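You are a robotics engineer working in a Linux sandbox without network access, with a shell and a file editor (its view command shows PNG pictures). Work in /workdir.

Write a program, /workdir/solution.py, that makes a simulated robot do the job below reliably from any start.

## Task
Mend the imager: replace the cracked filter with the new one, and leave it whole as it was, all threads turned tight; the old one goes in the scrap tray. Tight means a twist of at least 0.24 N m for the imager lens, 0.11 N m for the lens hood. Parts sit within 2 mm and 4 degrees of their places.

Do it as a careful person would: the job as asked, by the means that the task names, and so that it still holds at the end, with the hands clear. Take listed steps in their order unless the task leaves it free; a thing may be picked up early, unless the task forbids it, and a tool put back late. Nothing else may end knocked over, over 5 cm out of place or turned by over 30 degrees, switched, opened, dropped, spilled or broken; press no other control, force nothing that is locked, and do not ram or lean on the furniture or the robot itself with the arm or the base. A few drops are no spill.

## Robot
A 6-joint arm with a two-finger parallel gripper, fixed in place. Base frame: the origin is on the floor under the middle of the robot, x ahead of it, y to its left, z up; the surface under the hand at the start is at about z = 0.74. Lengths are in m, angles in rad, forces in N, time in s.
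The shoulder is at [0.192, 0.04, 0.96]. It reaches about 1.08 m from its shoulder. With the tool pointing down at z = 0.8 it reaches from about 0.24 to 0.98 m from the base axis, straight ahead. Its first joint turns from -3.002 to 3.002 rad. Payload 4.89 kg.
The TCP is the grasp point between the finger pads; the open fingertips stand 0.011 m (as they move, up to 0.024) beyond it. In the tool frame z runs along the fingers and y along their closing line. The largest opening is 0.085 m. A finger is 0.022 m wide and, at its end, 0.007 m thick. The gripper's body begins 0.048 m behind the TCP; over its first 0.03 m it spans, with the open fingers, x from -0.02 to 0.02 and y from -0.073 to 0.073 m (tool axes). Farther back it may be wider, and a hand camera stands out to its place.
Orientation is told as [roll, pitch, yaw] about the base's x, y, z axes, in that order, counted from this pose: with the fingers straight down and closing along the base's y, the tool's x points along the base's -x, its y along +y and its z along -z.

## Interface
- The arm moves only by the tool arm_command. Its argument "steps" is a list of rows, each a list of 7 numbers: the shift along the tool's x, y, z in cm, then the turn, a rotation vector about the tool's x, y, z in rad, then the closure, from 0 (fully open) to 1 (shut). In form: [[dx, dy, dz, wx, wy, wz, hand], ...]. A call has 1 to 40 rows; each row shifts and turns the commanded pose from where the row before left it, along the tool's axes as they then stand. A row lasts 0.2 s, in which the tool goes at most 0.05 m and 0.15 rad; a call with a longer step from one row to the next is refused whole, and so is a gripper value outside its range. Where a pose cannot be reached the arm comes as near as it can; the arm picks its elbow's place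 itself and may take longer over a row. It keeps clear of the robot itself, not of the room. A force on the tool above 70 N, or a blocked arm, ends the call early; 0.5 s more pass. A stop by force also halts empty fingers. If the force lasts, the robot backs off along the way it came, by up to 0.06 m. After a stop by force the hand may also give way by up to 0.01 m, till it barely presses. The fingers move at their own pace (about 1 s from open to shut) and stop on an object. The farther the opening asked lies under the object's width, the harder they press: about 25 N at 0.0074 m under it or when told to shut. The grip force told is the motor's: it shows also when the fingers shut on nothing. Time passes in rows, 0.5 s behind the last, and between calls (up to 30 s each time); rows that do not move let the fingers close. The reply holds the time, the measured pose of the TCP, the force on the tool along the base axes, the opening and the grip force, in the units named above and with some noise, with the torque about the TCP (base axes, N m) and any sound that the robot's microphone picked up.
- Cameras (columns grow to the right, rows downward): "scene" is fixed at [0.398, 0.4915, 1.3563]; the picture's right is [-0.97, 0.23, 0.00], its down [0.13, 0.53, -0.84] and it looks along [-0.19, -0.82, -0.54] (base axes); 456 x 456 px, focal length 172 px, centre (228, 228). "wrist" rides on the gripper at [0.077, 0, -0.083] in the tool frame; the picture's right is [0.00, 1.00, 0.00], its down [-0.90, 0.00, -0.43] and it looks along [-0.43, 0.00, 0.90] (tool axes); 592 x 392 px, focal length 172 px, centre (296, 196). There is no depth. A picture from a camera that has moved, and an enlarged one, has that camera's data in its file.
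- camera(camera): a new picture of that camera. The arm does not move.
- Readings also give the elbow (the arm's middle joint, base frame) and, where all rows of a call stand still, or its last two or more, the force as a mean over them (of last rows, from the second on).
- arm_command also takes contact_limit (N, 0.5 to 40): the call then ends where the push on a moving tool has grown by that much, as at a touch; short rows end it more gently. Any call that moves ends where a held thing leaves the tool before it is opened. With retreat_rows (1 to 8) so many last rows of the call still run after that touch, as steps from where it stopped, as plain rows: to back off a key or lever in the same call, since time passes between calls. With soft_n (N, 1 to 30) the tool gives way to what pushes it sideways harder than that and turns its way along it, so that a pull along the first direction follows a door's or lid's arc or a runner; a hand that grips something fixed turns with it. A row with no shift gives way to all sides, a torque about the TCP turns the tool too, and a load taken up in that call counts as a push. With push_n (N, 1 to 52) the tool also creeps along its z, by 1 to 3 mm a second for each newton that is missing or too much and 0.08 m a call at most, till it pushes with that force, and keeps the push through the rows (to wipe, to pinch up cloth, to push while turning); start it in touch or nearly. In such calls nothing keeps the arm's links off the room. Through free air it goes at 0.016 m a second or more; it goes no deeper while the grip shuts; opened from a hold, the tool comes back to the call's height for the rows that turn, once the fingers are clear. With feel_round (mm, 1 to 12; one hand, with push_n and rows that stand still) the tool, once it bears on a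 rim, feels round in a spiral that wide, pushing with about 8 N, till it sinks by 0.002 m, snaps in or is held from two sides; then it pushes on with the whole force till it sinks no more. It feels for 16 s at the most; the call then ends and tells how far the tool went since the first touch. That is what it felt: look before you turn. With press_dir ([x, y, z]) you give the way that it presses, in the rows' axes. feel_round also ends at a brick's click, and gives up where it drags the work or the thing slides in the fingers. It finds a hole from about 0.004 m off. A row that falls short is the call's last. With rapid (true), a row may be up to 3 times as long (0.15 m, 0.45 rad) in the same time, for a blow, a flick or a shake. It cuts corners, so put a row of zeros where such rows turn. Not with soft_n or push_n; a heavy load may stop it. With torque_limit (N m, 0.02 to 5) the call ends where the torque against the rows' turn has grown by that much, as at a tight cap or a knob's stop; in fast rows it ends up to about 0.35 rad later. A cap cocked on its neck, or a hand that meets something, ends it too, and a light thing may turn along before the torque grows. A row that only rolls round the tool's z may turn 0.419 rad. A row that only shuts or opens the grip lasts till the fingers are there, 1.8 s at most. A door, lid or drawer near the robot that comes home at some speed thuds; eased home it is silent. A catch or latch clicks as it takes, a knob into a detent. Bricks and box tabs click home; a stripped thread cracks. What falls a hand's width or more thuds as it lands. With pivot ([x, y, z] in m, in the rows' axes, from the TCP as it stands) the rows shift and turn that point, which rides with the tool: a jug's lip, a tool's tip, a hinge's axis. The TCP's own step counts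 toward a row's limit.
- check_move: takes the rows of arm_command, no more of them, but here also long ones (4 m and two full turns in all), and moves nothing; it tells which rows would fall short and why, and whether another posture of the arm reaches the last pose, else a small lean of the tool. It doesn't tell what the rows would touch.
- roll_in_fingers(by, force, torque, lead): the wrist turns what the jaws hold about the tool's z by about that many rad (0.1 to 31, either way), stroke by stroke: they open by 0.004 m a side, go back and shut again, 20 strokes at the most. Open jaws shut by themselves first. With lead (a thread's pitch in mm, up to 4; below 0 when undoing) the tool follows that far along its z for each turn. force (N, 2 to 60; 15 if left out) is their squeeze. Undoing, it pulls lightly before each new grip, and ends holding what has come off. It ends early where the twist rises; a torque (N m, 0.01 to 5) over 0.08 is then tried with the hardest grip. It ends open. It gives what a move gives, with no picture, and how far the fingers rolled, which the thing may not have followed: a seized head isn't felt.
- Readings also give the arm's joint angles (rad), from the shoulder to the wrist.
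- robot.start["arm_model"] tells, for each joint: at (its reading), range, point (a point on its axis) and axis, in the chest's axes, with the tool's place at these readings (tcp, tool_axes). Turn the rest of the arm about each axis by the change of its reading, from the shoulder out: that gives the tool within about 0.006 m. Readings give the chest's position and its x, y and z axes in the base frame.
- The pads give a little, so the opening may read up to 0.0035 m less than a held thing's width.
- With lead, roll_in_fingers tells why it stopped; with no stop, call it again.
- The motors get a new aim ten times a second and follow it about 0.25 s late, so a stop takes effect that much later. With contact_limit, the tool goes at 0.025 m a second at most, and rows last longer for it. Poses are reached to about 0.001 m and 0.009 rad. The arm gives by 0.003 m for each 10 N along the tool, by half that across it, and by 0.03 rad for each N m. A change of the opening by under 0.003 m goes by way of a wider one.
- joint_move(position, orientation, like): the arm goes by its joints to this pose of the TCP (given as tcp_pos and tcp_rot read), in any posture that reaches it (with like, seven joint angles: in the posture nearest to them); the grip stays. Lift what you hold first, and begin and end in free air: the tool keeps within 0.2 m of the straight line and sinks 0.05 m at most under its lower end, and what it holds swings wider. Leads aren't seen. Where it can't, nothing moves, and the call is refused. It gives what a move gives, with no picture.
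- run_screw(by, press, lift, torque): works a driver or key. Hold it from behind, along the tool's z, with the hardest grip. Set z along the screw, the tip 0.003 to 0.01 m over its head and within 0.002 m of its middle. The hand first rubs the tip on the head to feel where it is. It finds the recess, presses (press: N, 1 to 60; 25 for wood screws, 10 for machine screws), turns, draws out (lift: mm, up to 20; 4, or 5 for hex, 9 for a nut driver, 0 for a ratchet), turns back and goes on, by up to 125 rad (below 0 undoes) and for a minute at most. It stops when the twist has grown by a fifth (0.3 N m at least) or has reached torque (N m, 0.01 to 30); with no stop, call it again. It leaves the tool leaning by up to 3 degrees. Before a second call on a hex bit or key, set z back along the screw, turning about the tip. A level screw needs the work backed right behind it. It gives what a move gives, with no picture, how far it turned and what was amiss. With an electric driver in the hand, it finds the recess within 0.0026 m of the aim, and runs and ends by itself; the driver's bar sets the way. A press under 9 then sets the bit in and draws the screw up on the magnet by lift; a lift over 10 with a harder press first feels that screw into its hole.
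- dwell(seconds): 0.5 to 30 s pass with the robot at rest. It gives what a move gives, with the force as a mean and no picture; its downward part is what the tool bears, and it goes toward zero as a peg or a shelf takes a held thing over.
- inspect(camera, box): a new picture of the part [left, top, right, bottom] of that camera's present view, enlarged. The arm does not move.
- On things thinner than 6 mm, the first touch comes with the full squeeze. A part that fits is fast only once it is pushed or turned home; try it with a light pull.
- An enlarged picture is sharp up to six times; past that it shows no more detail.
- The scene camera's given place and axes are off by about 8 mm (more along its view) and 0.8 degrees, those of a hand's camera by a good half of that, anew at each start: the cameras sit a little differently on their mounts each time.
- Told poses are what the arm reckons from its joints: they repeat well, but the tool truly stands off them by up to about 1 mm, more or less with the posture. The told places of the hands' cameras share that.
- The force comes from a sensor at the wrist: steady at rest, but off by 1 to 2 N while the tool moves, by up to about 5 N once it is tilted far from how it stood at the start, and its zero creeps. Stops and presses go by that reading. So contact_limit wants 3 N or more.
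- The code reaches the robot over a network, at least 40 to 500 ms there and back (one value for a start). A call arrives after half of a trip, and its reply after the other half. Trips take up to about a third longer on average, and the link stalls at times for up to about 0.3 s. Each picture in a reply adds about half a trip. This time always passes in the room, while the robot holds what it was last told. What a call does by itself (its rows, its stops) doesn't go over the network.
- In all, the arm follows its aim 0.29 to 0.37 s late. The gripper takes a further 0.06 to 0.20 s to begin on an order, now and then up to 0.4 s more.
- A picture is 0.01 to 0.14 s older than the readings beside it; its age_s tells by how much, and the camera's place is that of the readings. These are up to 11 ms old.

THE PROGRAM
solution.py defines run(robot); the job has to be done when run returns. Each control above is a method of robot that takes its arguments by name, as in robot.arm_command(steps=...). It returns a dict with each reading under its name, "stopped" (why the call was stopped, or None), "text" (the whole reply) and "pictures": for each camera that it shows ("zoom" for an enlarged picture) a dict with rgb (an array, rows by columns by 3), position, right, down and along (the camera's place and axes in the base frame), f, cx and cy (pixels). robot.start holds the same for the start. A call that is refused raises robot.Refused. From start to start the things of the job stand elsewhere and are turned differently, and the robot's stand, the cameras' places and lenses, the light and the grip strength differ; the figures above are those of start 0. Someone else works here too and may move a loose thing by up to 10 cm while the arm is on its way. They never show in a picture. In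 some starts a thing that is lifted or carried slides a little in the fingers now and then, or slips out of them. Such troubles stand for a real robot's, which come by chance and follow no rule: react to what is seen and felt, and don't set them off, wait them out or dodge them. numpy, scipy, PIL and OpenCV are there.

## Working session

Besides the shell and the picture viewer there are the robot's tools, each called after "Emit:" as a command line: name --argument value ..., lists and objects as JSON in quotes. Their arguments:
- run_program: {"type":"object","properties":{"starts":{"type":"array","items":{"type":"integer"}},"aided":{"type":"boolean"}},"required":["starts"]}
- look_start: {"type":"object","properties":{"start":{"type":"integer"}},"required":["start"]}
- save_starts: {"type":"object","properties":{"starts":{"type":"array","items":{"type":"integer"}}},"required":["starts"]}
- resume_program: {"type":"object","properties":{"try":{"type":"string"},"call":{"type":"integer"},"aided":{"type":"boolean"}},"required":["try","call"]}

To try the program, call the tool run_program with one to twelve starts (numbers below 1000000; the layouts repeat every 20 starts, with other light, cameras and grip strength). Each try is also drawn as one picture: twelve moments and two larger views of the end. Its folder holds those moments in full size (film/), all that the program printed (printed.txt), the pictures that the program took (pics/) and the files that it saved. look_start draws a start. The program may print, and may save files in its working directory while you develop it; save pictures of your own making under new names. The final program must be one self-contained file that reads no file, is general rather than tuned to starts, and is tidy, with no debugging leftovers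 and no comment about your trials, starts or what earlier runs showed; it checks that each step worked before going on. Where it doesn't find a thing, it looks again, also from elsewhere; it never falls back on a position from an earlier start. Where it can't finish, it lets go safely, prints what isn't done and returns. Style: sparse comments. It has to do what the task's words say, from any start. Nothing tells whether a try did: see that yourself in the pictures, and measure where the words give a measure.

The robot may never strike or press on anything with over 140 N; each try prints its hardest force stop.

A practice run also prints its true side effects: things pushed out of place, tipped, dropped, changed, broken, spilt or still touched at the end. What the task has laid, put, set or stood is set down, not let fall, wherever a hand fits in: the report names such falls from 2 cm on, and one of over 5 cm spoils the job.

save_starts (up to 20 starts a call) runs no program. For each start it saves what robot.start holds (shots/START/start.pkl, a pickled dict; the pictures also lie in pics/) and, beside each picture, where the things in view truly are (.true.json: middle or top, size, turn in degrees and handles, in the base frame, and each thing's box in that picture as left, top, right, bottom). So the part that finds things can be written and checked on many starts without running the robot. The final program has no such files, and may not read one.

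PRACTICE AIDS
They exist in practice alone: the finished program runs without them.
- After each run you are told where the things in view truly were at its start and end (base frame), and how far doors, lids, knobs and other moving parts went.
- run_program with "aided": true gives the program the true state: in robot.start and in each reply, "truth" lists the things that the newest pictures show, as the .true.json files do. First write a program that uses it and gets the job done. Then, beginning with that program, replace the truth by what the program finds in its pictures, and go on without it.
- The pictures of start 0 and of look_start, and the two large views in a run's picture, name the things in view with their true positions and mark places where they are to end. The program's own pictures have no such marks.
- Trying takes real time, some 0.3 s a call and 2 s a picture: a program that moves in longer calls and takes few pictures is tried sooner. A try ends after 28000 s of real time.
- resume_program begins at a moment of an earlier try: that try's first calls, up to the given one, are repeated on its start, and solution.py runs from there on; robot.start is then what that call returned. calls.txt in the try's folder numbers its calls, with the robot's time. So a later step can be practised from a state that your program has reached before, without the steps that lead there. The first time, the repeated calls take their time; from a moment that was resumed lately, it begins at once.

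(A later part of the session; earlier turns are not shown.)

```bash
cd /workdir && ls && wc -l main.py && sed -n 1,420p main.py
```

```text
data.py
dev.py
devdrop.py
devfind.py
devprobe.py
edit1.py
edit2.py
edit3.py
edit4.py
edit5.py
edit6.py
ex1.py
ex10.py
ex2.py
ex3.py
ex4.py
ex5.py
ex6.py
ex7.py
ex8.py
ex9.py
find.py
lay.pkl
lay.py
lib.py
loads.py
main.py
main_v1.py
main_v2.py
pics
pl.py
runs
sheet.py
shots
show.py
sl.py
sm.py
solution.py
start0
t_a.py
t_b.py
t_c.py
t_cal.py
t_d.py
t_e.py
t_f.py
t_find.py
t_hand.py
t_map.py
t_prof.py
t_rad.py
t_st.py
t_un.py
t_vote.py
v
vis.py
1179 main.py
"""Replaces the imager's cracked filter: hood off, old filter to the scrap tray, new filter on, hood tight."""
import warnings
from collections import namedtuple
from contextlib import suppress
from functools import lru_cache, partial
from itertools import product

import cv2
import numpy as np
from scipy import ndimage
from scipy.optimize import least_squares
from scipy.spatial import cKDTree
from scipy.spatial.transform import Rotation

X, Y, UP = np.eye(3)
TABLE = 0.74        # first guess; a touch on the hood gives the true height
HOOD_TOP = 0.142    # over the table, screwed home
FILTER_TOP = 0.128
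TRAY = (0.11, 0.09, 0.026)
TRAY_FLOOR = 0.004
FINGERTIP = 0.0225  # beyond the TCP, half shut
LOOKOUT = 0.34      # a height of the TCP over the table that clears all that stands on it
NEAREST = 0.43      # to the base's axis that the raised hand comes without meeting the robot's body
MAPPED = 0.37       # round the imager, as far as tall things are known and no wall stands
ROAMED = 0.82       # round the base, likewise free at the lookout's height
GAP = 0.006         # between a part and each open finger
THREAD_LEAD = 0.75  # mm
TIGHT = 0.3         # N m, through the hood into the lens below it
PITCHES = (-0.68, 0.98)  # as far as the hand can lean next to the table; the camera dips on the first side
LEANS = (0, 0.13, 0.26, 0.39)
STABLE_LEANS = (*LEANS, 1.57, 1.44, 1.7, 3.14, 3.0, 2.88)  # of a part set down upright, on its side or upside down

# A round edge of a part: how far under its top, how the shade steps outward (0: either way), on which side it shows.
Edge = namedtuple("Edge", "radius depth sign side")


class Part(namedtuple("Part", "radius height seat grip_depth red edges")):
    @property
    def opening(self):
        return 2 * (self.radius + GAP)


HOOD = Part(0.025, 0.036, HOOD_TOP, 0.026, False, (
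    Edge(0.02477, 0, 1, "far"), Edge(0.02246, 0, 1, "far"), Edge(0.02246, 0, 0, "near"), Edge(0.0248, 0.036, 1, "near")))
HOOD_RIM = HOOD._replace(edges=HOOD.edges[:3])
FILTER = Part(0.02, 0.014, FILTER_TOP, 0.0115, True, (
    Edge(0.0198, 0, -1, "far"), Edge(0.01517, 0, 1, "all"), Edge(0.0197, 0.014, -1, "near")))
PARTS = {"hood": HOOD, "old filter": FILTER, "new filter": FILTER}
Pose = namedtuple("Pose", "top axis share")
Load = namedtuple("Load", "name part pose")


class Trouble(Exception):
    """A step has not worked."""


def lattice(*spans):
    """The points of a grid; each span is (direction, from, to, step)."""
    points = np.zeros(3)
    for direction, low, high, step in spans:
        points = points[..., None, :] + np.arange(low, high + step / 2, step)[:, None] * direction
    return points


def square(centre, half, step):
    return centre + lattice((X, -half, half, step), (Y, -half, half, step))


def spokes(axis, count):
    side = np.cross(axis, X if abs(axis[0]) < 0.9 else Y)
    side /= np.linalg.norm(side)
    turn = np.arange(count) * 2 * np.pi / count
    return np.outer(np.cos(turn), side) + np.outer(np.sin(turn), np.cross(axis, side))


def apart(a, b):
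    return np.linalg.norm((a - b)[..., :2], axis=-1)


def wrap(angle):
    return (angle + np.pi) % (2 * np.pi) - np.pi


def peaks(points, score, spacing, least, most):
    points, score, found = points.reshape(-1, 3), np.nan_to_num(score, nan=-np.inf).ravel(), []
    while len(found) < most and score.max() > least:
        found.append(points[score.argmax()])
        score[apart(points, found[-1]) < spacing] = -np.inf
    return found


def tool_axes(yaw, pitch=0.0, roll=0.0):
    return Rotation.from_euler("xyz", [roll, pitch, yaw]).as_matrix() * [-1, 1, -1]


def between(a, b):
    """Tool poses, each of position, yaw and pitch, in small steps from a to b."""
    count = int(max(np.linalg.norm(b[0] - a[0]) / 0.015, abs(b[1] - a[1]) / 0.15, abs(b[2] - a[2]) / 0.1)) + 2
    return zip(*(np.linspace(start, end, count) for start, end in zip(a, b)))


class View:
    """A picture and its camera; mount is the camera's shift and turn off its told pose."""

    def __init__(self, picture, mount=np.zeros(6), on_hand=True):
        self.rgb = np.asarray(picture["rgb"], np.float32)
        self.f, self.middle = picture["f"], np.array([picture["cx"], picture["cy"]]) - 0.5
        u, _, vt = np.linalg.svd(np.array([picture[k] for k in ("right", "down", "along")], float).T)
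        self.told = np.array(picture["position"], float), u @ vt
        self.adjust(mount)
        rows, columns = np.indices(self.rgb.shape[:2])
        x, y = (columns - self.middle[0]) / self.f, (rows - self.middle[1]) / self.f
        self.blind = (on_hand & (y > 0.12) & (abs(x) < 0.5 + 1.2 * y)).astype(np.uint8)

    def adjust(self, mount):
        pos, axes = self.told
        self.pos = pos + axes @ mount[:3]
        self.axes = axes @ Rotation.from_rotvec(mount[3:]).as_matrix()

    def project(self, points):
        d = (points - self.pos) @ self.axes
        return self.middle + self.f * d[..., :2] / np.maximum(d[..., 2:], 1e-6)

    def rays(self, pixels):
        d = (pixels - self.middle) / self.f
        return np.concatenate([d, np.ones_like(d[..., :1])], -1) @ self.axes.T

    def on_plane(self, pixels, point, normal):
        d = self.rays(pixels)
        return self.pos + d * ((point - self.pos) @ normal / (d @ normal))[..., None]

    def sample(self, image, points):
        pixels = self.project(points).reshape(-1, 2)
        values = ndimage.map_coordinates(image, pixels.T[::-1], np.float32, order=1, cval=np.nan)
        return values.reshape(points.shape[:-1])

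    def read(self, image, points):
        """Like sample, but with nan where the hand or something tall is in the way."""
        return self.sample(np.where(self.blind, np.nan, image), points)

    def hide(self, points, radius):
        depth = (points - self.pos) @ self.axes[:, 2]
        for pixel, d in zip(self.project(points[depth > 0.03]), depth[depth > 0.03]):
            cv2.circle(self.blind, (int(pixel[0]), int(pixel[1])), int(self.f * radius / d), 1, -1)

    def shade(self, part, blur):
        image = self.rgb[..., 0] - self.rgb[..., 1] if part.red else self.rgb.mean(2)
        return cv2.GaussianBlur(image, (0, 0), blur)

    def likeness(self, part, blur):
        """An image that is higher by one or more on the part than round it."""
        red, green = (cv2.GaussianBlur(self.rgb[..., k], (0, 0), blur) for k in (0, 1))
        return 6 * (red - green) / (red + green + 20) if part.red else -2.5 * np.log(red + green + 20)


def rim_spokes(view, top, axis, edge, count):
    out = spokes(axis, count)
    facing = out @ (view.pos - top)
    return {"far": out[facing < 0.02], "near": out[facing > 0.035], "all": out}[edge.side]


def rim_scores(view, part, tops, axis):
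    pixel = np.linalg.norm(tops.mean(0) - view.pos) / view.f
    image, gap = view.shade(part, max(0.8, 0.0004 / pixel)), max(0.0011, 1.2 * pixel)
    steps = []
    for edge in part.edges:
        out, middles = rim_spokes(view, tops.mean(0), axis, edge, 36), tops[:, None] - edge.depth * axis
        inner, outer = (view.sample(image, middles + out * (edge.radius + k)) for k in (-gap, gap))
        step = np.tanh((outer - inner) / (30.0 if part.red else 3.0 + 0.3 * np.minimum(inner, outer)))
        steps.append(edge.sign * step if edge.sign else abs(step))
    return np.nan_to_num(np.hstack(steps)).mean(1)


def rim_edges(view, part, top, axis, reach=0.001):
    """Rows of (column, row, radius, depth): where the part's edges show near this pose."""
    image, offsets, rows = view.shade(part, 0.9), np.linspace(-reach, reach, 41), []
    for edge in part.edges:
        out, middle = rim_spokes(view, top, axis, edge, 120), top - edge.depth * axis
        profile = view.sample(image, middle + out[:, None] * (edge.radius + offsets)[:, None])
        slope = np.nan_to_num(ndimage.gaussian_filter1d(profile, 1.5, axis=1, order=1))
        slope = (edge.sign * slope).clip(0) if edge.sign else abs(slope)
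        k = slope.argmax(1)
        good = (k > 1) & (k < 39) & (slope.sum(1) > (12 if part.red else 4))
        weight = (slope - 0.6 * slope.max(1, keepdims=True)).clip(0) * (abs(np.arange(41) - k[:, None]) <= 6)
        found = edge.radius + weight[good] @ offsets / weight[good].sum(1)
        pixels = view.project(middle + out[good] * found[:, None])
        rows.append(np.hstack([pixels, np.tile(edge[:2], (len(pixels), 1))]))
    return np.concatenate(rows)


def rim_misfit(view, edges, top, axis):
    """In mm."""
    middles = top - edges[:, 3:] * axis
    return 1000 * (np.linalg.norm(view.on_plane(edges[:, :2], middles, axis) - middles, axis=1) - edges[:, 2])


def rim_fit(view, part, top, axis, shifts, turns):
    """Refines a pose along these shifts and about these turns; share tells how much of the rim fits."""
    shifts, turns = np.reshape(shifts, (-1, 3)), np.reshape(turns, (-1, 3))

    def pose(x):
        turn = Rotation.from_rotvec(x[len(shifts):] @ turns / 20)
        return top + x[:len(shifts)] @ shifts / 1000, turn.apply(axis)

    x = np.zeros(len(shifts) + len(turns))
    for reach in (0.0015, 0.0012, 0.001):
        edges = rim_edges(view, part, *pose(x), reach)
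        if len(edges) < 30:
            return Pose(top, axis, 0.0)
        x = least_squares(lambda y: rim_misfit(view, edges, *pose(y)), x, loss="cauchy", f_scale=0.25).x
    wanted = sum(len(rim_spokes(view, *pose(x), edge, 120)) for edge in part.edges)
    return Pose(*pose(x), (abs(rim_misfit(view, edges, *pose(x))) < 0.4).sum() / wanted)


def find_rim(view, part, tops, axes, shifts, turns=()):
    """The best fit of the part's top face among these places and axes."""
    tops = tops.reshape(-1, 3)
    scores, fits = np.array([rim_scores(view, part, tops, axis) for axis in axes]), []
    for _ in range(5):
        a, k = np.unravel_index(scores.argmax(), scores.shape)
        fits.append(rim_fit(view, part, tops[k], axes[a], shifts, turns))
        scores[a, np.linalg.norm(tops - tops[k], axis=1) < 0.004] = -1
        if fits[-1].share > 0.9:
            break
    return max(fits, key=lambda fit: fit.share)


def find_upright(view, part, guess, reach, depth, step=0.001):
    sight = (guess - view.pos) / abs(guess[2] - view.pos[2])
    tops = square(guess, reach, step)[..., None, :] + lattice((sight, -depth, depth, 3 * step))
    return find_rim(view, part, tops, [UP], np.eye(3) if depth else [X, Y])


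def calibrate(views, tops, height):
    """The hand camera's mount and the hood's top, from views all round of that top at a known height."""
    def misfit(x):
        for view in views:
            view.adjust(x[:6] / 1000)
        rims = [rim_misfit(v, e, np.append(x[6:] / 1000, height), UP) for v, e in zip(views, edges)]
        return np.concatenate(rims + [x[:6] / 20])

    edges = [rim_edges(view, HOOD_RIM, top, UP) for view, top in zip(views, tops)]
    x = least_squares(misfit, np.append(np.zeros(6), 1000 * np.mean(tops, 0)[:2])).x
    x = least_squares(misfit, x, loss="cauchy", f_scale=0.25).x
    edges = [rim_edges(view, HOOD_RIM, np.append(x[6:] / 1000, height), UP) for view in views]
    x = least_squares(misfit, x, loss="cauchy", f_scale=0.25).x
    if np.median(abs(misfit(x))) > 0.25:
        raise Trouble("the views of the hood disagree")
    return x[:6] / 1000, np.append(x[6:] / 1000, height)


def outline_scores(view, image, part, middles, axis, gap):
    """How well the outline of the part, lying with this axis, shows round each of these middles."""
    sight = view.pos - middles.mean(0)
    out = spokes(sight / np.linalg.norm(sight), 32) + sight * part.radius / (sight @ sight)
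    along = out @ axis
    across = out - np.outer(along, axis)
    outline = part.radius * across / np.linalg.norm(across, axis=1, keepdims=True).clip(0.12)
    outline = middles[:, None] + outline + np.outer(np.clip(along / 0.12, -1, 1), axis) * part.height / 2
    inner, outer = (view.sample(image, outline + k * out) for k in (-gap, gap))
    return np.nan_to_num(np.tanh(inner - outer)).mean(1)


def find_lying(views, part, place):
    """The pose of the part near the place, however it lies, from its outline in several views; top or bottom up."""
    def best(middles, axes, gap):
        images = [view.likeness(part, gap * view.f / np.linalg.norm(place - view.pos) / 2) for view in views]
        scores = np.array([np.mean([outline_scores(view, image, part, middles, axis, gap)
                                    for view, image in zip(views, images)], 0) for axis in axes])
        order = np.argsort(-scores.max(1))
        return [(scores[k].max(), middles[scores[k].argmax()], axes[k]) for k in order]

    def refine(_, middle, axis):
        for step, turn, gap in ((0.002, 0.2, 0.002), (0.001, 0.12, 0.0014), (0.0005, 0.06, 0.001), (0.0003, 0.03, 0.001)):
            middles = middle + lattice(*[(way, -2 * step, 2 * step, step) for way in np.eye(3)]).reshape(-1, 3)
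            axes = np.vstack([axis, np.cos(turn) * axis + np.sin(turn) * spokes(axis, 8)])
            score, middle, axis = best(middles, axes, gap)[0]
        axis = UP if axis[2] > np.cos(0.13) else axis
        return Pose(middle + axis * part.height / 2, axis, score)

    middles = square(place, 0.024, 0.004)[..., None, :] + lattice((UP, -0.5 * part.height - 0.004, 0.024, 0.004))
    axes = [np.cos(tilt) * UP + np.sin(tilt) * out for tilt, count in ((0, 1), (0.35, 6), (0.7, 11), (1.1, 16), (1.5, 18))
            for out in spokes(UP, count)]
    return max((refine(*found) for found in best(middles.reshape(-1, 3), axes, 0.003)[:4]), key=lambda pose: pose.share)


def facing(view, pose):
    sight = view.pos - pose.top
    return pose.axis @ sight / np.linalg.norm(sight)


def flipped(part, pose):
    return Pose(pose.top - part.height * pose.axis, -pose.axis, pose.share)


def right_way(views, part, pose):
    """The pose with its top at the true top: the filter's glass is at that end, the hood's ribs at the other."""
    view, pose = min(product(views, (pose, flipped(part, pose))), key=lambda pair: abs(facing(*pair) - 0.6))
    toward = view.pos - pose.top - pose.axis * ((view.pos - pose.top) @ pose.axis)
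    toward, turn = toward / np.linalg.norm(toward), np.linspace(-0.7, 0.7, 80)[:, None, None]
    near = np.cos(turn) * toward + np.sin(turn) * np.cross(toward, pose.axis)
    band = pose.top + lattice((-pose.axis, 0.004, 0.007, 0.0005))
    if part.red:
        red, green = (np.median(view.sample(view.rgb[..., k], band - part.edges[1].radius * near)) for k in (0, 1))
        return pose if green > 0.27 * red else flipped(part, pose)
    walls = [view.sample(view.rgb.mean(2), band - depth * pose.axis + part.radius * near).mean(1)
             for depth in (0, part.height - 0.011)]
    ribs = [np.mean(abs(ndimage.gaussian_filter1d(wall, 1) - ndimage.gaussian_filter1d(wall, 4))) for wall in walls]
    return pose if ribs[0] < ribs[1] else flipped(part, pose)


def mistaken(views, name, pose):
    """Whether a filter whose top shows is the other one."""
    view = max(views, key=lambda view: facing(view, pose))
    return PARTS[name].red and facing(view, pose) > 0.6 and cracked(view, pose) != (name == "old filter")


def cracked(view, pose):
    """Whether fine light lines cross the filter's glass."""
    a, b = spokes(pose.axis, 4)[:2]
    grid = lattice((a, -0.016, 0.016, 0.00025), (b, -0.016, 0.016, 0.00025))
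    glass = view.sample(cv2.GaussianBlur(view.rgb[..., 1], (0, 0), 0.8), pose.top - 0.002 * pose.axis + grid)
    lines = cv2.morphologyEx(np.nan_to_num(glass), cv2.MORPH_TOPHAT, np.ones((9, 9)))
    return np.percentile(lines[np.linalg.norm(grid, axis=-1) < 0.008], 95) > 15


def imager_votes(view, spots):
    """How much each spot on the table looks like the foot of a dark column with red glass in its top."""
    bright = view.rgb.max(2)
    light = np.log(cv2.GaussianBlur(bright, (0, 0), 0.8) + 10)
    red = cv2.GaussianBlur((view.rgb[..., 0] - view.rgb[..., 1:].max(2)) / (bright + 20), (0, 0), 1.0)
    side = np.cross(spots - view.pos, UP)
    side /= np.linalg.norm(side, axis=1, keepdims=True) + 1e-9
    marks = []
    for height, inside, outside in ((0.13, 0.016, 0.04), (0.09, 0.01, 0.045), (0.045, 0.018, 0.055)):
        left, a, b, c, right = (view.read(light, spots + height * UP + k * side)
                                for k in (-outside, -inside, 0, inside, outside))
        marks.append(np.clip((np.minimum(left, right) - (a + b + c) / 3) / 0.6, -0.5, 1))
    mark = (np.mean(marks, 0) + np.min(marks, 0)) / 2
    return mark + np.clip(view.read(red, spots + FILTER_TOP * UP) / 0.4, 0, 0.5) * (mark > 0.2)


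def stereo(a, b):
    """The points in space that two views from side by side both show."""
    greys = [view.rgb.mean(2).astype(np.uint8) for view in (a, b)]
    corners = cv2.goodFeaturesToTrack(greys[0], 4000, 0.004, 3, mask=1 - a.blind)
    if corners is None:
        return np.zeros((0, 3))
    here = corners.reshape(-1, 2)
    guess = b.project(a.pos + 0.35 * a.rays(here)).astype(np.float32)
    options = dict(winSize=(9, 9), maxLevel=2, flags=cv2.OPTFLOW_USE_INITIAL_FLOW)
    there, went, error = cv2.calcOpticalFlowPyrLK(*greys, here, guess.copy(), **options)
    back, came, _ = cv2.calcOpticalFlowPyrLK(*greys[::-1], there, there + here - guess, **options)
    normal = np.cross(a.rays(here), b.rays(there))
    depth = (np.cross(b.pos - a.pos, b.rays(there)) * normal).sum(1) / ((normal ** 2).sum(1) + 1e-12)
    points = a.pos + a.rays(here) * depth[:, None]
    good = ((went & came) > 0).ravel() & (error.ravel() < 10) & (np.linalg.norm(back - here, axis=1) < 0.4)
    return points[good & (np.linalg.norm(b.project(points) - there, axis=1) < 0.7) & (depth > 0.08) & (depth < 0.6)]


def fill_board(points, table):
    """Points all over the leaning board on which most of these lie, if there is one."""
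    best, random = np.zeros(0, int), np.random.default_rng(0)
    for _ in range(300 if len(points) >= 30 else 0):
        a, b, c = points[random.choice(len(points), 3, replace=False)]
        normal = np.cross(b - a, c - a)
        normal /= np.linalg.norm(normal) + 1e-12
        near = np.flatnonzero(abs((points - a) @ normal) < 0.006)
        if abs(normal[2]) < 0.9 and len(near) > len(best):
            best = near
    if len(best) < 30:
        return np.zeros((0, 3))
    middle = points[best].mean(0)
    normal = np.linalg.svd(points[best] - middle, full_matrices=False)[2][2]
    level = np.cross(normal, UP) / np.linalg.norm(normal[:2])
    rise = np.cross(normal, level) / np.cross(normal, level)[2]
    width = np.sort((points[best] - middle) @ level)
    width = max(np.split(width, np.flatnonzero(np.diff(width) > 0.12) + 1), key=len)
    board = lattice((level, width[0] - 0.025, width[-1] + 0.025, 0.01), (rise, 0, 0.27, 0.01))
    return middle - rise * (middle[2] - table) + board.reshape(-1, 3)


def plan_view(views, grid):
    """The colour at each point of the grid, as most of the views see it."""
    colours = [np.stack([view.read(image, grid) for image in cv2.split(cv2.GaussianBlur(view.rgb, (0, 0), 0.7))], -1)
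               for view in views]
    with warnings.catch_warnings():
        warnings.simplefilter("ignore")
        return np.nanmedian(colours, 0)


def alike(colour, other):
    """Whether two colours differ by no more than the light on a surface does."""
    ratio = np.log((colour + 5) / (other + 5))
    return (np.ptp(ratio, axis=-1) < 0.1) & (abs(ratio.mean(-1)) < 0.35)


def mat_colour(views, centre):
    colours = plan_view(views, centre + np.concatenate([r * spokes(UP, 100) for r in (0.09, 0.11, 0.13, 0.15)]))
    fellows = alike(colours[:, None], colours)
    return np.median(colours[fellows[fellows.sum(1).argmax()]], 0)


def imager_tops(views, foot):
    """Points on the imager's lens, lamp ring, body and brackets, turned as the dark in the views is."""
    def base(along):
        boxes = [height * UP + lattice((along, -a, a, 0.0051), (np.cross(UP, along), -b, b, 0.0051))
                 for a, b, height in ((0.031, 0.031, 0.058), (0.046, 0.0205, 0.018))]
        return foot + np.concatenate([box.reshape(-1, 3) for box in boxes])

    lights = [view.rgb.mean(2) for view in views]
    darkest = min(map(base, spokes(UP, 120)[:60]),
                  key=lambda tops: np.nanmean([view.sample(light, tops) for view, light in zip(views, lights)]))
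    rings = ((0.006, 0.12), (0.013, 0.12), (0.02, 0.12), (0.029, 0.068))
    return np.concatenate([darkest] + [foot + height * UP + radius * spokes(UP, 24) for radius, height in rings])


def find_tray(views, centre, table):
    """The middle of the yellow tray's floor and points along its rim, or None."""
    grid = square(np.append(centre[:2], table + 0.02), 0.4, 0.002)
```

```bash
cd /workdir && sed -n 420,820p main.py
```

```text
    grid = square(np.append(centre[:2], table + 0.02), 0.4, 0.002)
    red, green, blue = np.moveaxis(plan_view(views, grid), -1, 0)
    yellow = ndimage.binary_opening((green > 1.6 * blue + 5) & (red > 0.95 * green) & (green > 0.55 * red))
    labels, count = ndimage.label(ndimage.binary_fill_holes(yellow))
    for k in range(1, count + 1):
        box = cv2.minAreaRect(1000 * grid[labels == k][:, :2].astype(np.float32))
        size = np.sort(box[1])[::-1] / 1000
        if abs(size - TRAY[:2]).max() < 0.016 and (labels == k).sum() * 0.002 ** 2 > 0.75 * size.prod():
            corners = np.insert(cv2.boxPoints(box) / 1000, 2, table + TRAY[2], axis=1)
            rim, middle = np.linspace(corners, np.roll(corners, 1, 0), 24).reshape(-1, 3), corners.mean(0)
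            return np.append(middle[:2], table + TRAY_FLOOR), np.concatenate([rim, middle + 0.91 * (rim - middle)])
    return None


def rims(part, pose):
    ring = pose.top + part.radius * spokes(pose.axis, 16)
    return ring, ring - part.height * pose.axis


def middle_of(part, pose):
    return pose.top - part.height / 2 * pose.axis


def sag(part, axis):
    """How far under its middle the part's lowest point is."""
    return part.radius * np.linalg.norm(axis[:2]) + part.height / 2 * abs(axis[2])


def grip_pose(part, pose, yaw, pitch):
    """The tool's pose with the fingertips past the part's middle, but off what it lies on."""
    past = part.grip_depth - part.height / 2 + 0.004 * abs(np.sin(pitch))
    rise = max(0.0, past * np.cos(pitch) + 0.011 * abs(np.sin(pitch)) + 0.0025 - sag(part, pose.axis))
    return middle_of(part, pose) + rise * UP - (FINGERTIP - past) * tool_axes(yaw, pitch)[:, 2], yaw, pitch


@lru_cache
def hand_points(opening):
    """Points all through the gripper, its camera and what the fingers sweep as they shut, in the tool's axes."""
    half, step = opening / 2, 0.008
    boxes = (((-0.011, 0.011), (half - GAP, half + 0.008), (-0.02, FINGERTIP)),
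             ((-0.02, 0.02), (half - 0.01, half + 0.03), (-0.078, -0.025)),
             ((-0.06, 0.045), (0, 0.045), (-0.11, -0.075)),
             ((-0.045, 0.045), (0, 0.045), (-0.22, -0.2)),
             ((0.05, 0.1), (0, 0.02), (-0.11, -0.07)))
    sides = [np.stack(np.meshgrid(*[np.linspace(a, b, int((b - a) / step) + 2) for a, b in box]), -1).reshape(-1, 3)
             for box in boxes]
    return np.concatenate(sides + [side * [1, -1, 1] for side in sides])


class Arm:
    def __init__(self, robot):
        self.robot, self.now, self.closure = robot, robot.start, 0.0
        model = robot.start["arm_model"]
        points, axes = np.array(model["point"]), np.array(model["axis"])
        wrist = points[6] + axes[6] * ((points[5] - points[6]) @ axes[6])
        upper, fore, self.link = np.linalg.norm(np.cross(np.diff([*points[[1, 3, 4]], wrist], axis=0), axes[1]), axis=1)
        self.shoulder, self.span = points[0] + robot.start["chest position"], upper + fore
        self.offset, self.hand = (wrist - points[0]) @ axes[1], np.linalg.norm(model["tcp"] - wrist)

    @property
    def pos(self):
        return np.array(self.now["tcp_pos"], float)

    @property
    def angles(self):
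        """Yaw, pitch and roll; the yaw is counted on through the wrist's whole range."""
        roll, pitch, yaw = self.now["tcp_rot"]
        joints = self.now["joint angles"]
        return np.array([yaw + 2 * np.pi * round((joints[0] - joints[-1] - yaw) / (2 * np.pi)), pitch, roll])

    @property
    def axes(self):
        return tool_axes(*self.angles)

    @property
    def width(self):
        return self.now["gripper_width"]

    def heading(self, pos):
        """The first joint's angle with the wrist over pos; at this yaw the last joint is midway in its range."""
        x, y, _ = pos - self.shoulder
        return np.arctan2(y, x) - np.arcsin(min(1.0, self.offset / np.hypot(x, y)))

    def wrist(self, pos, yaw, pitch):
        """The middles of the three wrist joints, from the hand back."""
        along = tool_axes(yaw, pitch)[:, 2]
        last = pos - self.hand * along
        side = tool_axes(self.heading(last))[:, 1]
        link = np.cross(along, side)
        middle = last - self.link * link / np.linalg.norm(link)
        return np.array([last, middle, middle - self.offset * side])

    def reaches(self, pos, yaw, pitch):
        return np.linalg.norm(self.wrist(pos, yaw, pitch)[2] - self.shoulder) < self.span - 0.012

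    def can_work(self, pos, yaw, pitch):
        """Whether the arm can come down to the pose with its wrist off the table and its last joint in range."""
        last, middle, _ = self.wrist(pos, yaw, pitch)
        x, y, _ = (middle - last) @ tool_axes(yaw, pitch)
        return (PITCHES[0] < pitch < PITCHES[1] and self.reaches(pos + 0.05 * UP, yaw, pitch)
                and middle[2] > TABLE + 0.1 and abs(np.arctan2(y, x)) < 2.75)

    def within(self, pos, yaw, pitch=0.0):
        """The pose, moved toward the base or away from it as far as is needed to reach it."""
        while not self.reaches(pos, yaw, pitch) and apart(pos, 0) > NEAREST:
            pos = pos * [0.995, 0.995, 1]
        pos = np.append(pos[:2] * max(1, NEAREST / apart(pos, 0)), pos[2])
        return pos, yaw, pitch

    def is_at(self, pos, yaw, pitch):
        return np.linalg.norm(self.pos - pos) < 0.004 and abs(self.angles[:2] - (yaw, pitch)).max() < 0.02

    def yaws_round(self, pos):
        """Four yaws for looking at a place from all sides, the nearest first."""
        middle = self.heading(pos)
        return sorted(middle + np.array([-2.35, -0.8, 0.8, 2.35]), reverse=bool(self.angles[0] > middle))

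    def command(self, rows, **options):
        self.now = self.robot.arm_command(steps=[[*map(float, row), self.closure] for row in rows], **options)
        return bool(self.now["stopped"])

    def open_to(self, width):
        self.closure = float(np.clip(1 - width / 0.085, 0, 1))
        self.command([np.zeros(6)])

    def move(self, pos, yaw=None, pitch=None, step=0.035, **options):
        """Goes straight to the pose; tells whether something stopped it."""
        start, shift = self.angles, pos - self.pos
        turn = np.array([start[0] if yaw is None else yaw, start[1] if pitch is None else pitch, 0]) - start
        count = int(max(np.linalg.norm(shift) / step, np.linalg.norm(turn) / 0.13)) + 1
        axes = [tool_axes(*(start + turn * k / count)) for k in range(count + 1)]
        rows = [np.append(100 * shift @ a / count, Rotation.from_matrix(a.T @ b).as_rotvec())
                for a, b in zip(axes, axes[1:])]
        return any(self.command(rows[k:k + 40], **options) for k in range(0, count, 40))

    def go(self, pos, yaw=None, pitch=None, **options):
        if self.move(pos, yaw, pitch, **options):
            raise Trouble(self.now["stopped"])
        if np.linalg.norm(self.pos - pos) > 0.006 or (yaw is not None and abs(self.angles[0] - yaw) > 0.05):
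            raise Trouble("the arm fell short of its aim")

    def feel(self, pos, yaw=None, pitch=None, force=4):
        return self.move(pos, yaw, pitch, step=0.002, contact_limit=force)

    def rise(self, height):
        if height > self.pos[2] + 0.005:
            self.go(*self.within(np.append(self.pos[:2], height), self.angles[0]))

    def swing(self, bearing, radius):
        """Goes round the base at the present height."""
        here = self.pos
        start = np.arctan2(here[1], here[0])
        count = int(abs(bearing - start) / 0.6) + 1
        for a, r in np.linspace((start, apart(here, 0)), (bearing, radius), count + 1)[1:]:
            pos = np.array([r * np.cos(a), r * np.sin(a), here[2]])
            self.go(pos, self.angles[0] + self.heading(pos) - self.heading(self.pos), 0)


class Job:
    def __init__(self, robot):
        self.robot, self.arm = robot, Arm(robot)
        self.mount, self.table = np.zeros(6), TABLE
        self.imager = None  # the foot of its axis
        self.mat = None  # the colour of the table round it
        self.load = None  # what the hand holds, and its pose in the tool's axes
        self.fixed = np.zeros((0, 3))
        self.things = {}  # name: (where it was last seen, points on its top)
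        self.views = []  # of the whole table, for choosing a free place
        self.tried = []  # the places chosen so far
        self.choice = None  # the latest place and tool axes chosen for working
        self.shunned = []  # such choices that ended in trouble
        self.solid = None
        self.lens = View(robot.start["pictures"]["wrist"]), self.arm.pos, self.arm.axes

    def picture(self, camera="wrist"):
        picture = self.robot.camera(camera=camera)["pictures"][camera]
        return View(picture, self.mount) if camera == "wrist" else View(picture, on_hand=False)

    def close_up(self, point, half=0.04):
        """An enlarged picture of what lies within about half of the point."""
        lens, pos, axes = self.lens
        point = pos + axes @ ((point - self.arm.pos) @ self.arm.axes)
        size = np.array(lens.rgb.shape[1::-1])
        rows = np.clip(2 * lens.f * half / np.linalg.norm(point - lens.pos), size[1] / 6, size[1])
        box = np.round(size * rows / size[1])
        corner = np.clip(np.round(lens.project(point) - box / 2), 0, size - box)
        reply = self.robot.inspect(camera="wrist", box=[int(k) for k in (*corner, *(corner + box))])
        return View(reply["pictures"]["zoom"], self.mount)

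    # Keeping clear of things

    def note(self, name, place=None, tops=None):
        """Records where a loose thing stands, or that it stands there no more."""
        self.things.pop(name, None)
        if place is not None:
            self.things[name] = place, tops
        self.solid = None

    def note_part(self, name, pose):
        part = PARTS[name]
        self.note(name, middle_of(part, pose) + sag(part, pose.axis) * UP, np.concatenate(rims(part, pose)))

    def last_seen(self, name):
        return self.things[name][0] if name in self.things else None

    def clearance(self, poses, opening, ignore=None):
        if self.solid is None or self.solid[0] != ignore:
            tops = np.concatenate([self.fixed] + [t[1] for name, t in self.things.items() if name != ignore])
            points = (tops[:, None] - np.arange(0, 0.3, 0.005)[:, None] * UP).reshape(-1, 3)
            self.solid = ignore, cKDTree(points[points[:, 2] > self.table])
        hand, poses, nearest = hand_points(opening), list(poses), self.solid[1].query
        if self.load:
            hand = np.concatenate([hand, *rims(self.load.part, self.load.pose)])
        points = np.concatenate([pos + hand @ tool_axes(yaw, pitch).T for pos, yaw, pitch in poses])
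        joints = np.concatenate([self.arm.wrist(*pose) for pose in poses])
        return min(0.04, nearest(points, distance_upper_bound=0.04)[0].min(), nearest(joints)[0].min() - 0.06)

    def outside(self, points):
        return np.minimum(apart(points, 0) - ROAMED, apart(points, self.imager) - MAPPED)

    def room(self, pose, opening, ignore=None):
        """The clearance at a pose, also from the bounds of the known room."""
        pos, yaw, pitch = pose
        return min(self.clearance([pose], opening, ignore), -self.outside(self.arm.wrist(*pose)).max() - 0.03,
                   0.02 - self.outside(pos + hand_points(opening) @ tool_axes(yaw, pitch).T).max())

    def best_angles(self, place, pose_at, opening, leans, ignore=None):
        """The yaw and the first of the leans at which pose_at can be worked in and leaves the hand room."""
        arm, options = self.arm, []
        shunned = [axes for there, axes in self.shunned if apart(there, place) < 0.02]
        for size in leans:
            for yaw, lean in product(arm.heading(place) + np.linspace(-2.7, 2.7, 37), {size, -size}):
                pose = pose_at(yaw, lean)
                if pose and arm.can_work(*pose):
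                    room, axes = self.room(pose, opening, ignore), tool_axes(*pose[1:])
                    if any(np.linalg.norm(axes - other) < 0.5 for other in shunned):
                        room = min(room, 0.003) - 0.002
                    options.append((room - 0.001 * (abs(yaw - arm.angles[0]) + size), room, yaw, lean))
            if options and max(options)[1] > 0.004:
                break
        if not options:
            raise Trouble("the place is out of reach")
        angles = max(options)[2:]
        self.choice = place, tool_axes(*pose_at(*angles)[1:])
        return angles

    def travel(self, pos, yaw, pitch=0.0, **descent):
        """Goes up, across with the hand upright, and down to the pose, no higher than the way needs."""
        arm = self.arm
        here, (turn, lean, _) = arm.pos, arm.angles
        corners = (here, turn, lean), (here, turn, 0.0), (pos, yaw, 0.0), (pos, yaw, pitch)
        height = max(here[2], pos[2])
        while True:
            stops = [arm.within(np.append(p[:2], height), *angles) for p, *angles in corners]
            way = [pose for a, b in zip(stops, stops[1:]) for pose in between(a, b)]
            if height > self.table + LOOKOUT or self.clearance(way, arm.width) > 0.02:
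                break
            height += 0.015
        for stop in stops:
            if not arm.is_at(*stop):
                arm.go(*stop)
        if not arm.is_at(pos, yaw, pitch):
            arm.go(pos, yaw, pitch, **descent)

    # Finding things

    def find_imager(self):
        """Looks along the bench, draws near the likeliest places and gives the hood's top."""
        arm = self.arm
        spots = square(self.table * UP, 1.0, 0.008).reshape(-1, 3)
        spots = spots[(abs(apart(spots, 0) - 0.62) < 0.33) & (spots[:, 0] > -0.3)]
        votes, weights = np.full(len(spots), 0.7), np.ones(len(spots))
        first = np.arctan2(arm.pos[1], arm.pos[0])
        stands = sorted(np.linspace(-1.5, 1.5, 7), key=lambda bearing: abs(bearing - first))
        arm.open_to(0.085)
        arm.rise(self.table + LOOKOUT + 0.04)
        views = [self.picture("scene")]
        for _ in range(24):
            middle = arm.heading(arm.pos)
            for yaw in sorted(middle + np.array([-1.05, 0, 1.05]), reverse=bool(arm.angles[0] > middle)):
                arm.go(arm.pos, yaw, 0)
                views.append(self.picture())
            for view in views:
                vote = imager_votes(view, spots)
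                weight = np.isfinite(vote) * np.clip(0.7 / np.linalg.norm(spots - view.pos, axis=1), 0, 2) ** 2
                votes, weights = votes + weight * np.nan_to_num(vote), weights + weight
            views, score = [], votes / weights - 0.2 * apart(spots, arm.pos)
            spot = spots[score.argmax()]
            if score.max() < 0.8 and stands:
                arm.swing(stands.pop(0), 0.58)
                continue
            stand = spot * min(1, 0.72 / apart(spot, 0))
            near = apart(stand, arm.pos) < 0.08
            arm.swing(np.arctan2(spot[1], spot[0]), max(NEAREST, apart(stand, 0)))
            if near or apart(spot, 0) < NEAREST:
                guess = spot + HOOD_TOP * UP
                hood = find_upright(self.close_up(guess), HOOD_RIM, guess, 0.025, 0.036, 0.0015)
                if hood.share > 0.6:
                    return hood.top
                votes[apart(spots, spot) < 0.04] = -1e3
        raise Trouble("the imager is not to be seen")

    def survey(self, place, pairs=False):
        """Pictures all round from high over the place; with pairs, each has a partner beside it."""
        arm, views, partners = self.arm, [], []
        above = np.append(place[:2], self.table + LOOKOUT)
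        arm.rise(above[2])
        for yaw in arm.yaws_round(place):
            arm.go(*arm.within(above, yaw))
            views.append(self.picture())
            if pairs:
                arm.go(*arm.within(arm.pos + 0.036 * arm.axes[:, 1], yaw))
                partners.append(self.picture())
        return views, partners

    def touch_hood(self, top, margin):
        """The height of the hood's rim, felt with the fingertips."""
        self.arm.go(top + (FINGERTIP + margin) * UP, pitch=0)
        self.arm.open_to(0.04)
        touched = self.arm.feel(top + (FINGERTIP - margin) * UP, force=3)
        height = self.arm.pos[2] - FINGERTIP
        self.arm.go(self.arm.pos + 0.015 * UP)
        if not touched:
            raise Trouble("the fingers did not meet the hood")
        return height

    def measure_imager(self, top):
        """Finds the imager's axis and height, and how the hand's camera really sits."""
        arm, views, tops = self.arm, [], []
        middle = arm.heading(top)
        sense = 1 if arm.angles[0] > middle else -1
        rounds = (((2.35, 0, 0), (0.8, 0.03, 0.03), (-0.8, 0, 0), (-2.35, 0.02, -0.03)),
                  ((-2.35, 0, 0), (-0.8, 0, 0), (0.8, 0, 0)))
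        for stands, height, reach, depth in zip(rounds, (0.075, 0.03), (0.018, 0.004), (0.024, 0.006)):
            for turn, ahead, aside in stands:
                yaw = middle + sense * turn
                arm.go(*arm.within(top + tool_axes(yaw) @ [-ahead, aside, -height], yaw))
                view = self.close_up(top, 0.055)
                hood = find_upright(view, HOOD_RIM, top, reach, depth)
                if hood.share > 0.5:
                    views.append(view)
                    tops.append(hood.top)
            if len(views) < 3:
                raise Trouble("the hood's rim does not show")
            self.mount, top = calibrate(views, tops, np.mean(tops, 0)[2] if height > 0.05 else top[2])
            tops = [top] * len(views)
        self.mount, top = calibrate(views, tops, self.touch_hood(top, 0.022))
        self.imager = top - HOOD_TOP * UP
        self.table = self.imager[2]

    def unmask(self, views):
        """Blanks what is fixed and tall in these views, so that only the table's things are left."""
        for view in views:
            view.hide(self.fixed, 0.012)
        return views

    def spots(self, part, views):
        """Where on the table the views show something of the part's colour and size, likeliest first."""
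        grid = square(self.imager + 0.7 * part.height * UP, 0.6, 0.003)
        colour = plan_view(views, grid)
        if part.red:
            mask = colour[..., 0] > 1.35 * colour[..., 1:].max(-1) + 10
            mask &= colour[..., 1] < 1.5 * colour[..., 2] + 10
        else:
            mask = (colour.max(-1) < 0.6 * self.mat.max()) & (colour[..., 0] < 1.5 * colour[..., 1])
            mask &= colour[..., 1] < 1.5 * colour[..., 2] + 5
        labels, count = ndimage.label(ndimage.binary_closing(mask, iterations=2))
        areas = np.bincount(labels.ravel()) * 0.003 ** 2 / (np.pi * part.radius ** 2)
        mask = ((areas > 0.15) & (areas < 3))[labels] & (labels > 0)
        mask &= (apart(grid, 0) > 0.33) & (self.outside(grid) < -0.03)
        score = ndimage.gaussian_filter(mask.astype(float), 0.6 * part.radius / 0.003)
        score = np.where(score > 0.25, score + 1 - apart(grid, self.imager), 0)
        return [np.append(spot[:2], self.table + part.height) for spot in peaks(grid, score, 0.04, 0, 4)]

    def look_down(self, place):
        """A picture from over the place, past the hand and its load."""
        def pose_at(yaw, _):
            return np.append(place[:2], self.table + 0.19) - 0.09 * tool_axes(yaw)[:, 0], yaw, 0.0

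        place = place * min(1, 0.95 / apart(place, 0))
        self.travel(*pose_at(*self.best_angles(place, pose_at, self.arm.width, [0])))
        return self.unmask([self.picture()])

    def looks(self, place):
        """Ever wider looks for something that was last seen at the place."""
        if place is not None:
            yield self.look_down(place)
        inward = -self.imager * [1, 1, 0] / np.linalg.norm(self.imager[:2])
        for shift in (0 * inward, 0.15 * inward, *(k * np.cross(inward, UP) + 0.08 * inward for k in (-0.15, 0.15))):
            self.views = self.unmask(self.survey(self.imager + shift)[0])
            yield self.views

    def hover(self, name, pose):
        """Stands over the part with open fingers, as nearly along its axis as there is room for."""
        part = PARTS[name]

        def pose_at(yaw, lean):
            back, aside, down = pose.axis @ tool_axes(yaw)
            return abs(aside) < 0.13 and grip_pose(part, pose, yaw, wrap(np.arctan2(-back, -down) + lean))

        self.arm.open_to(part.opening)
```

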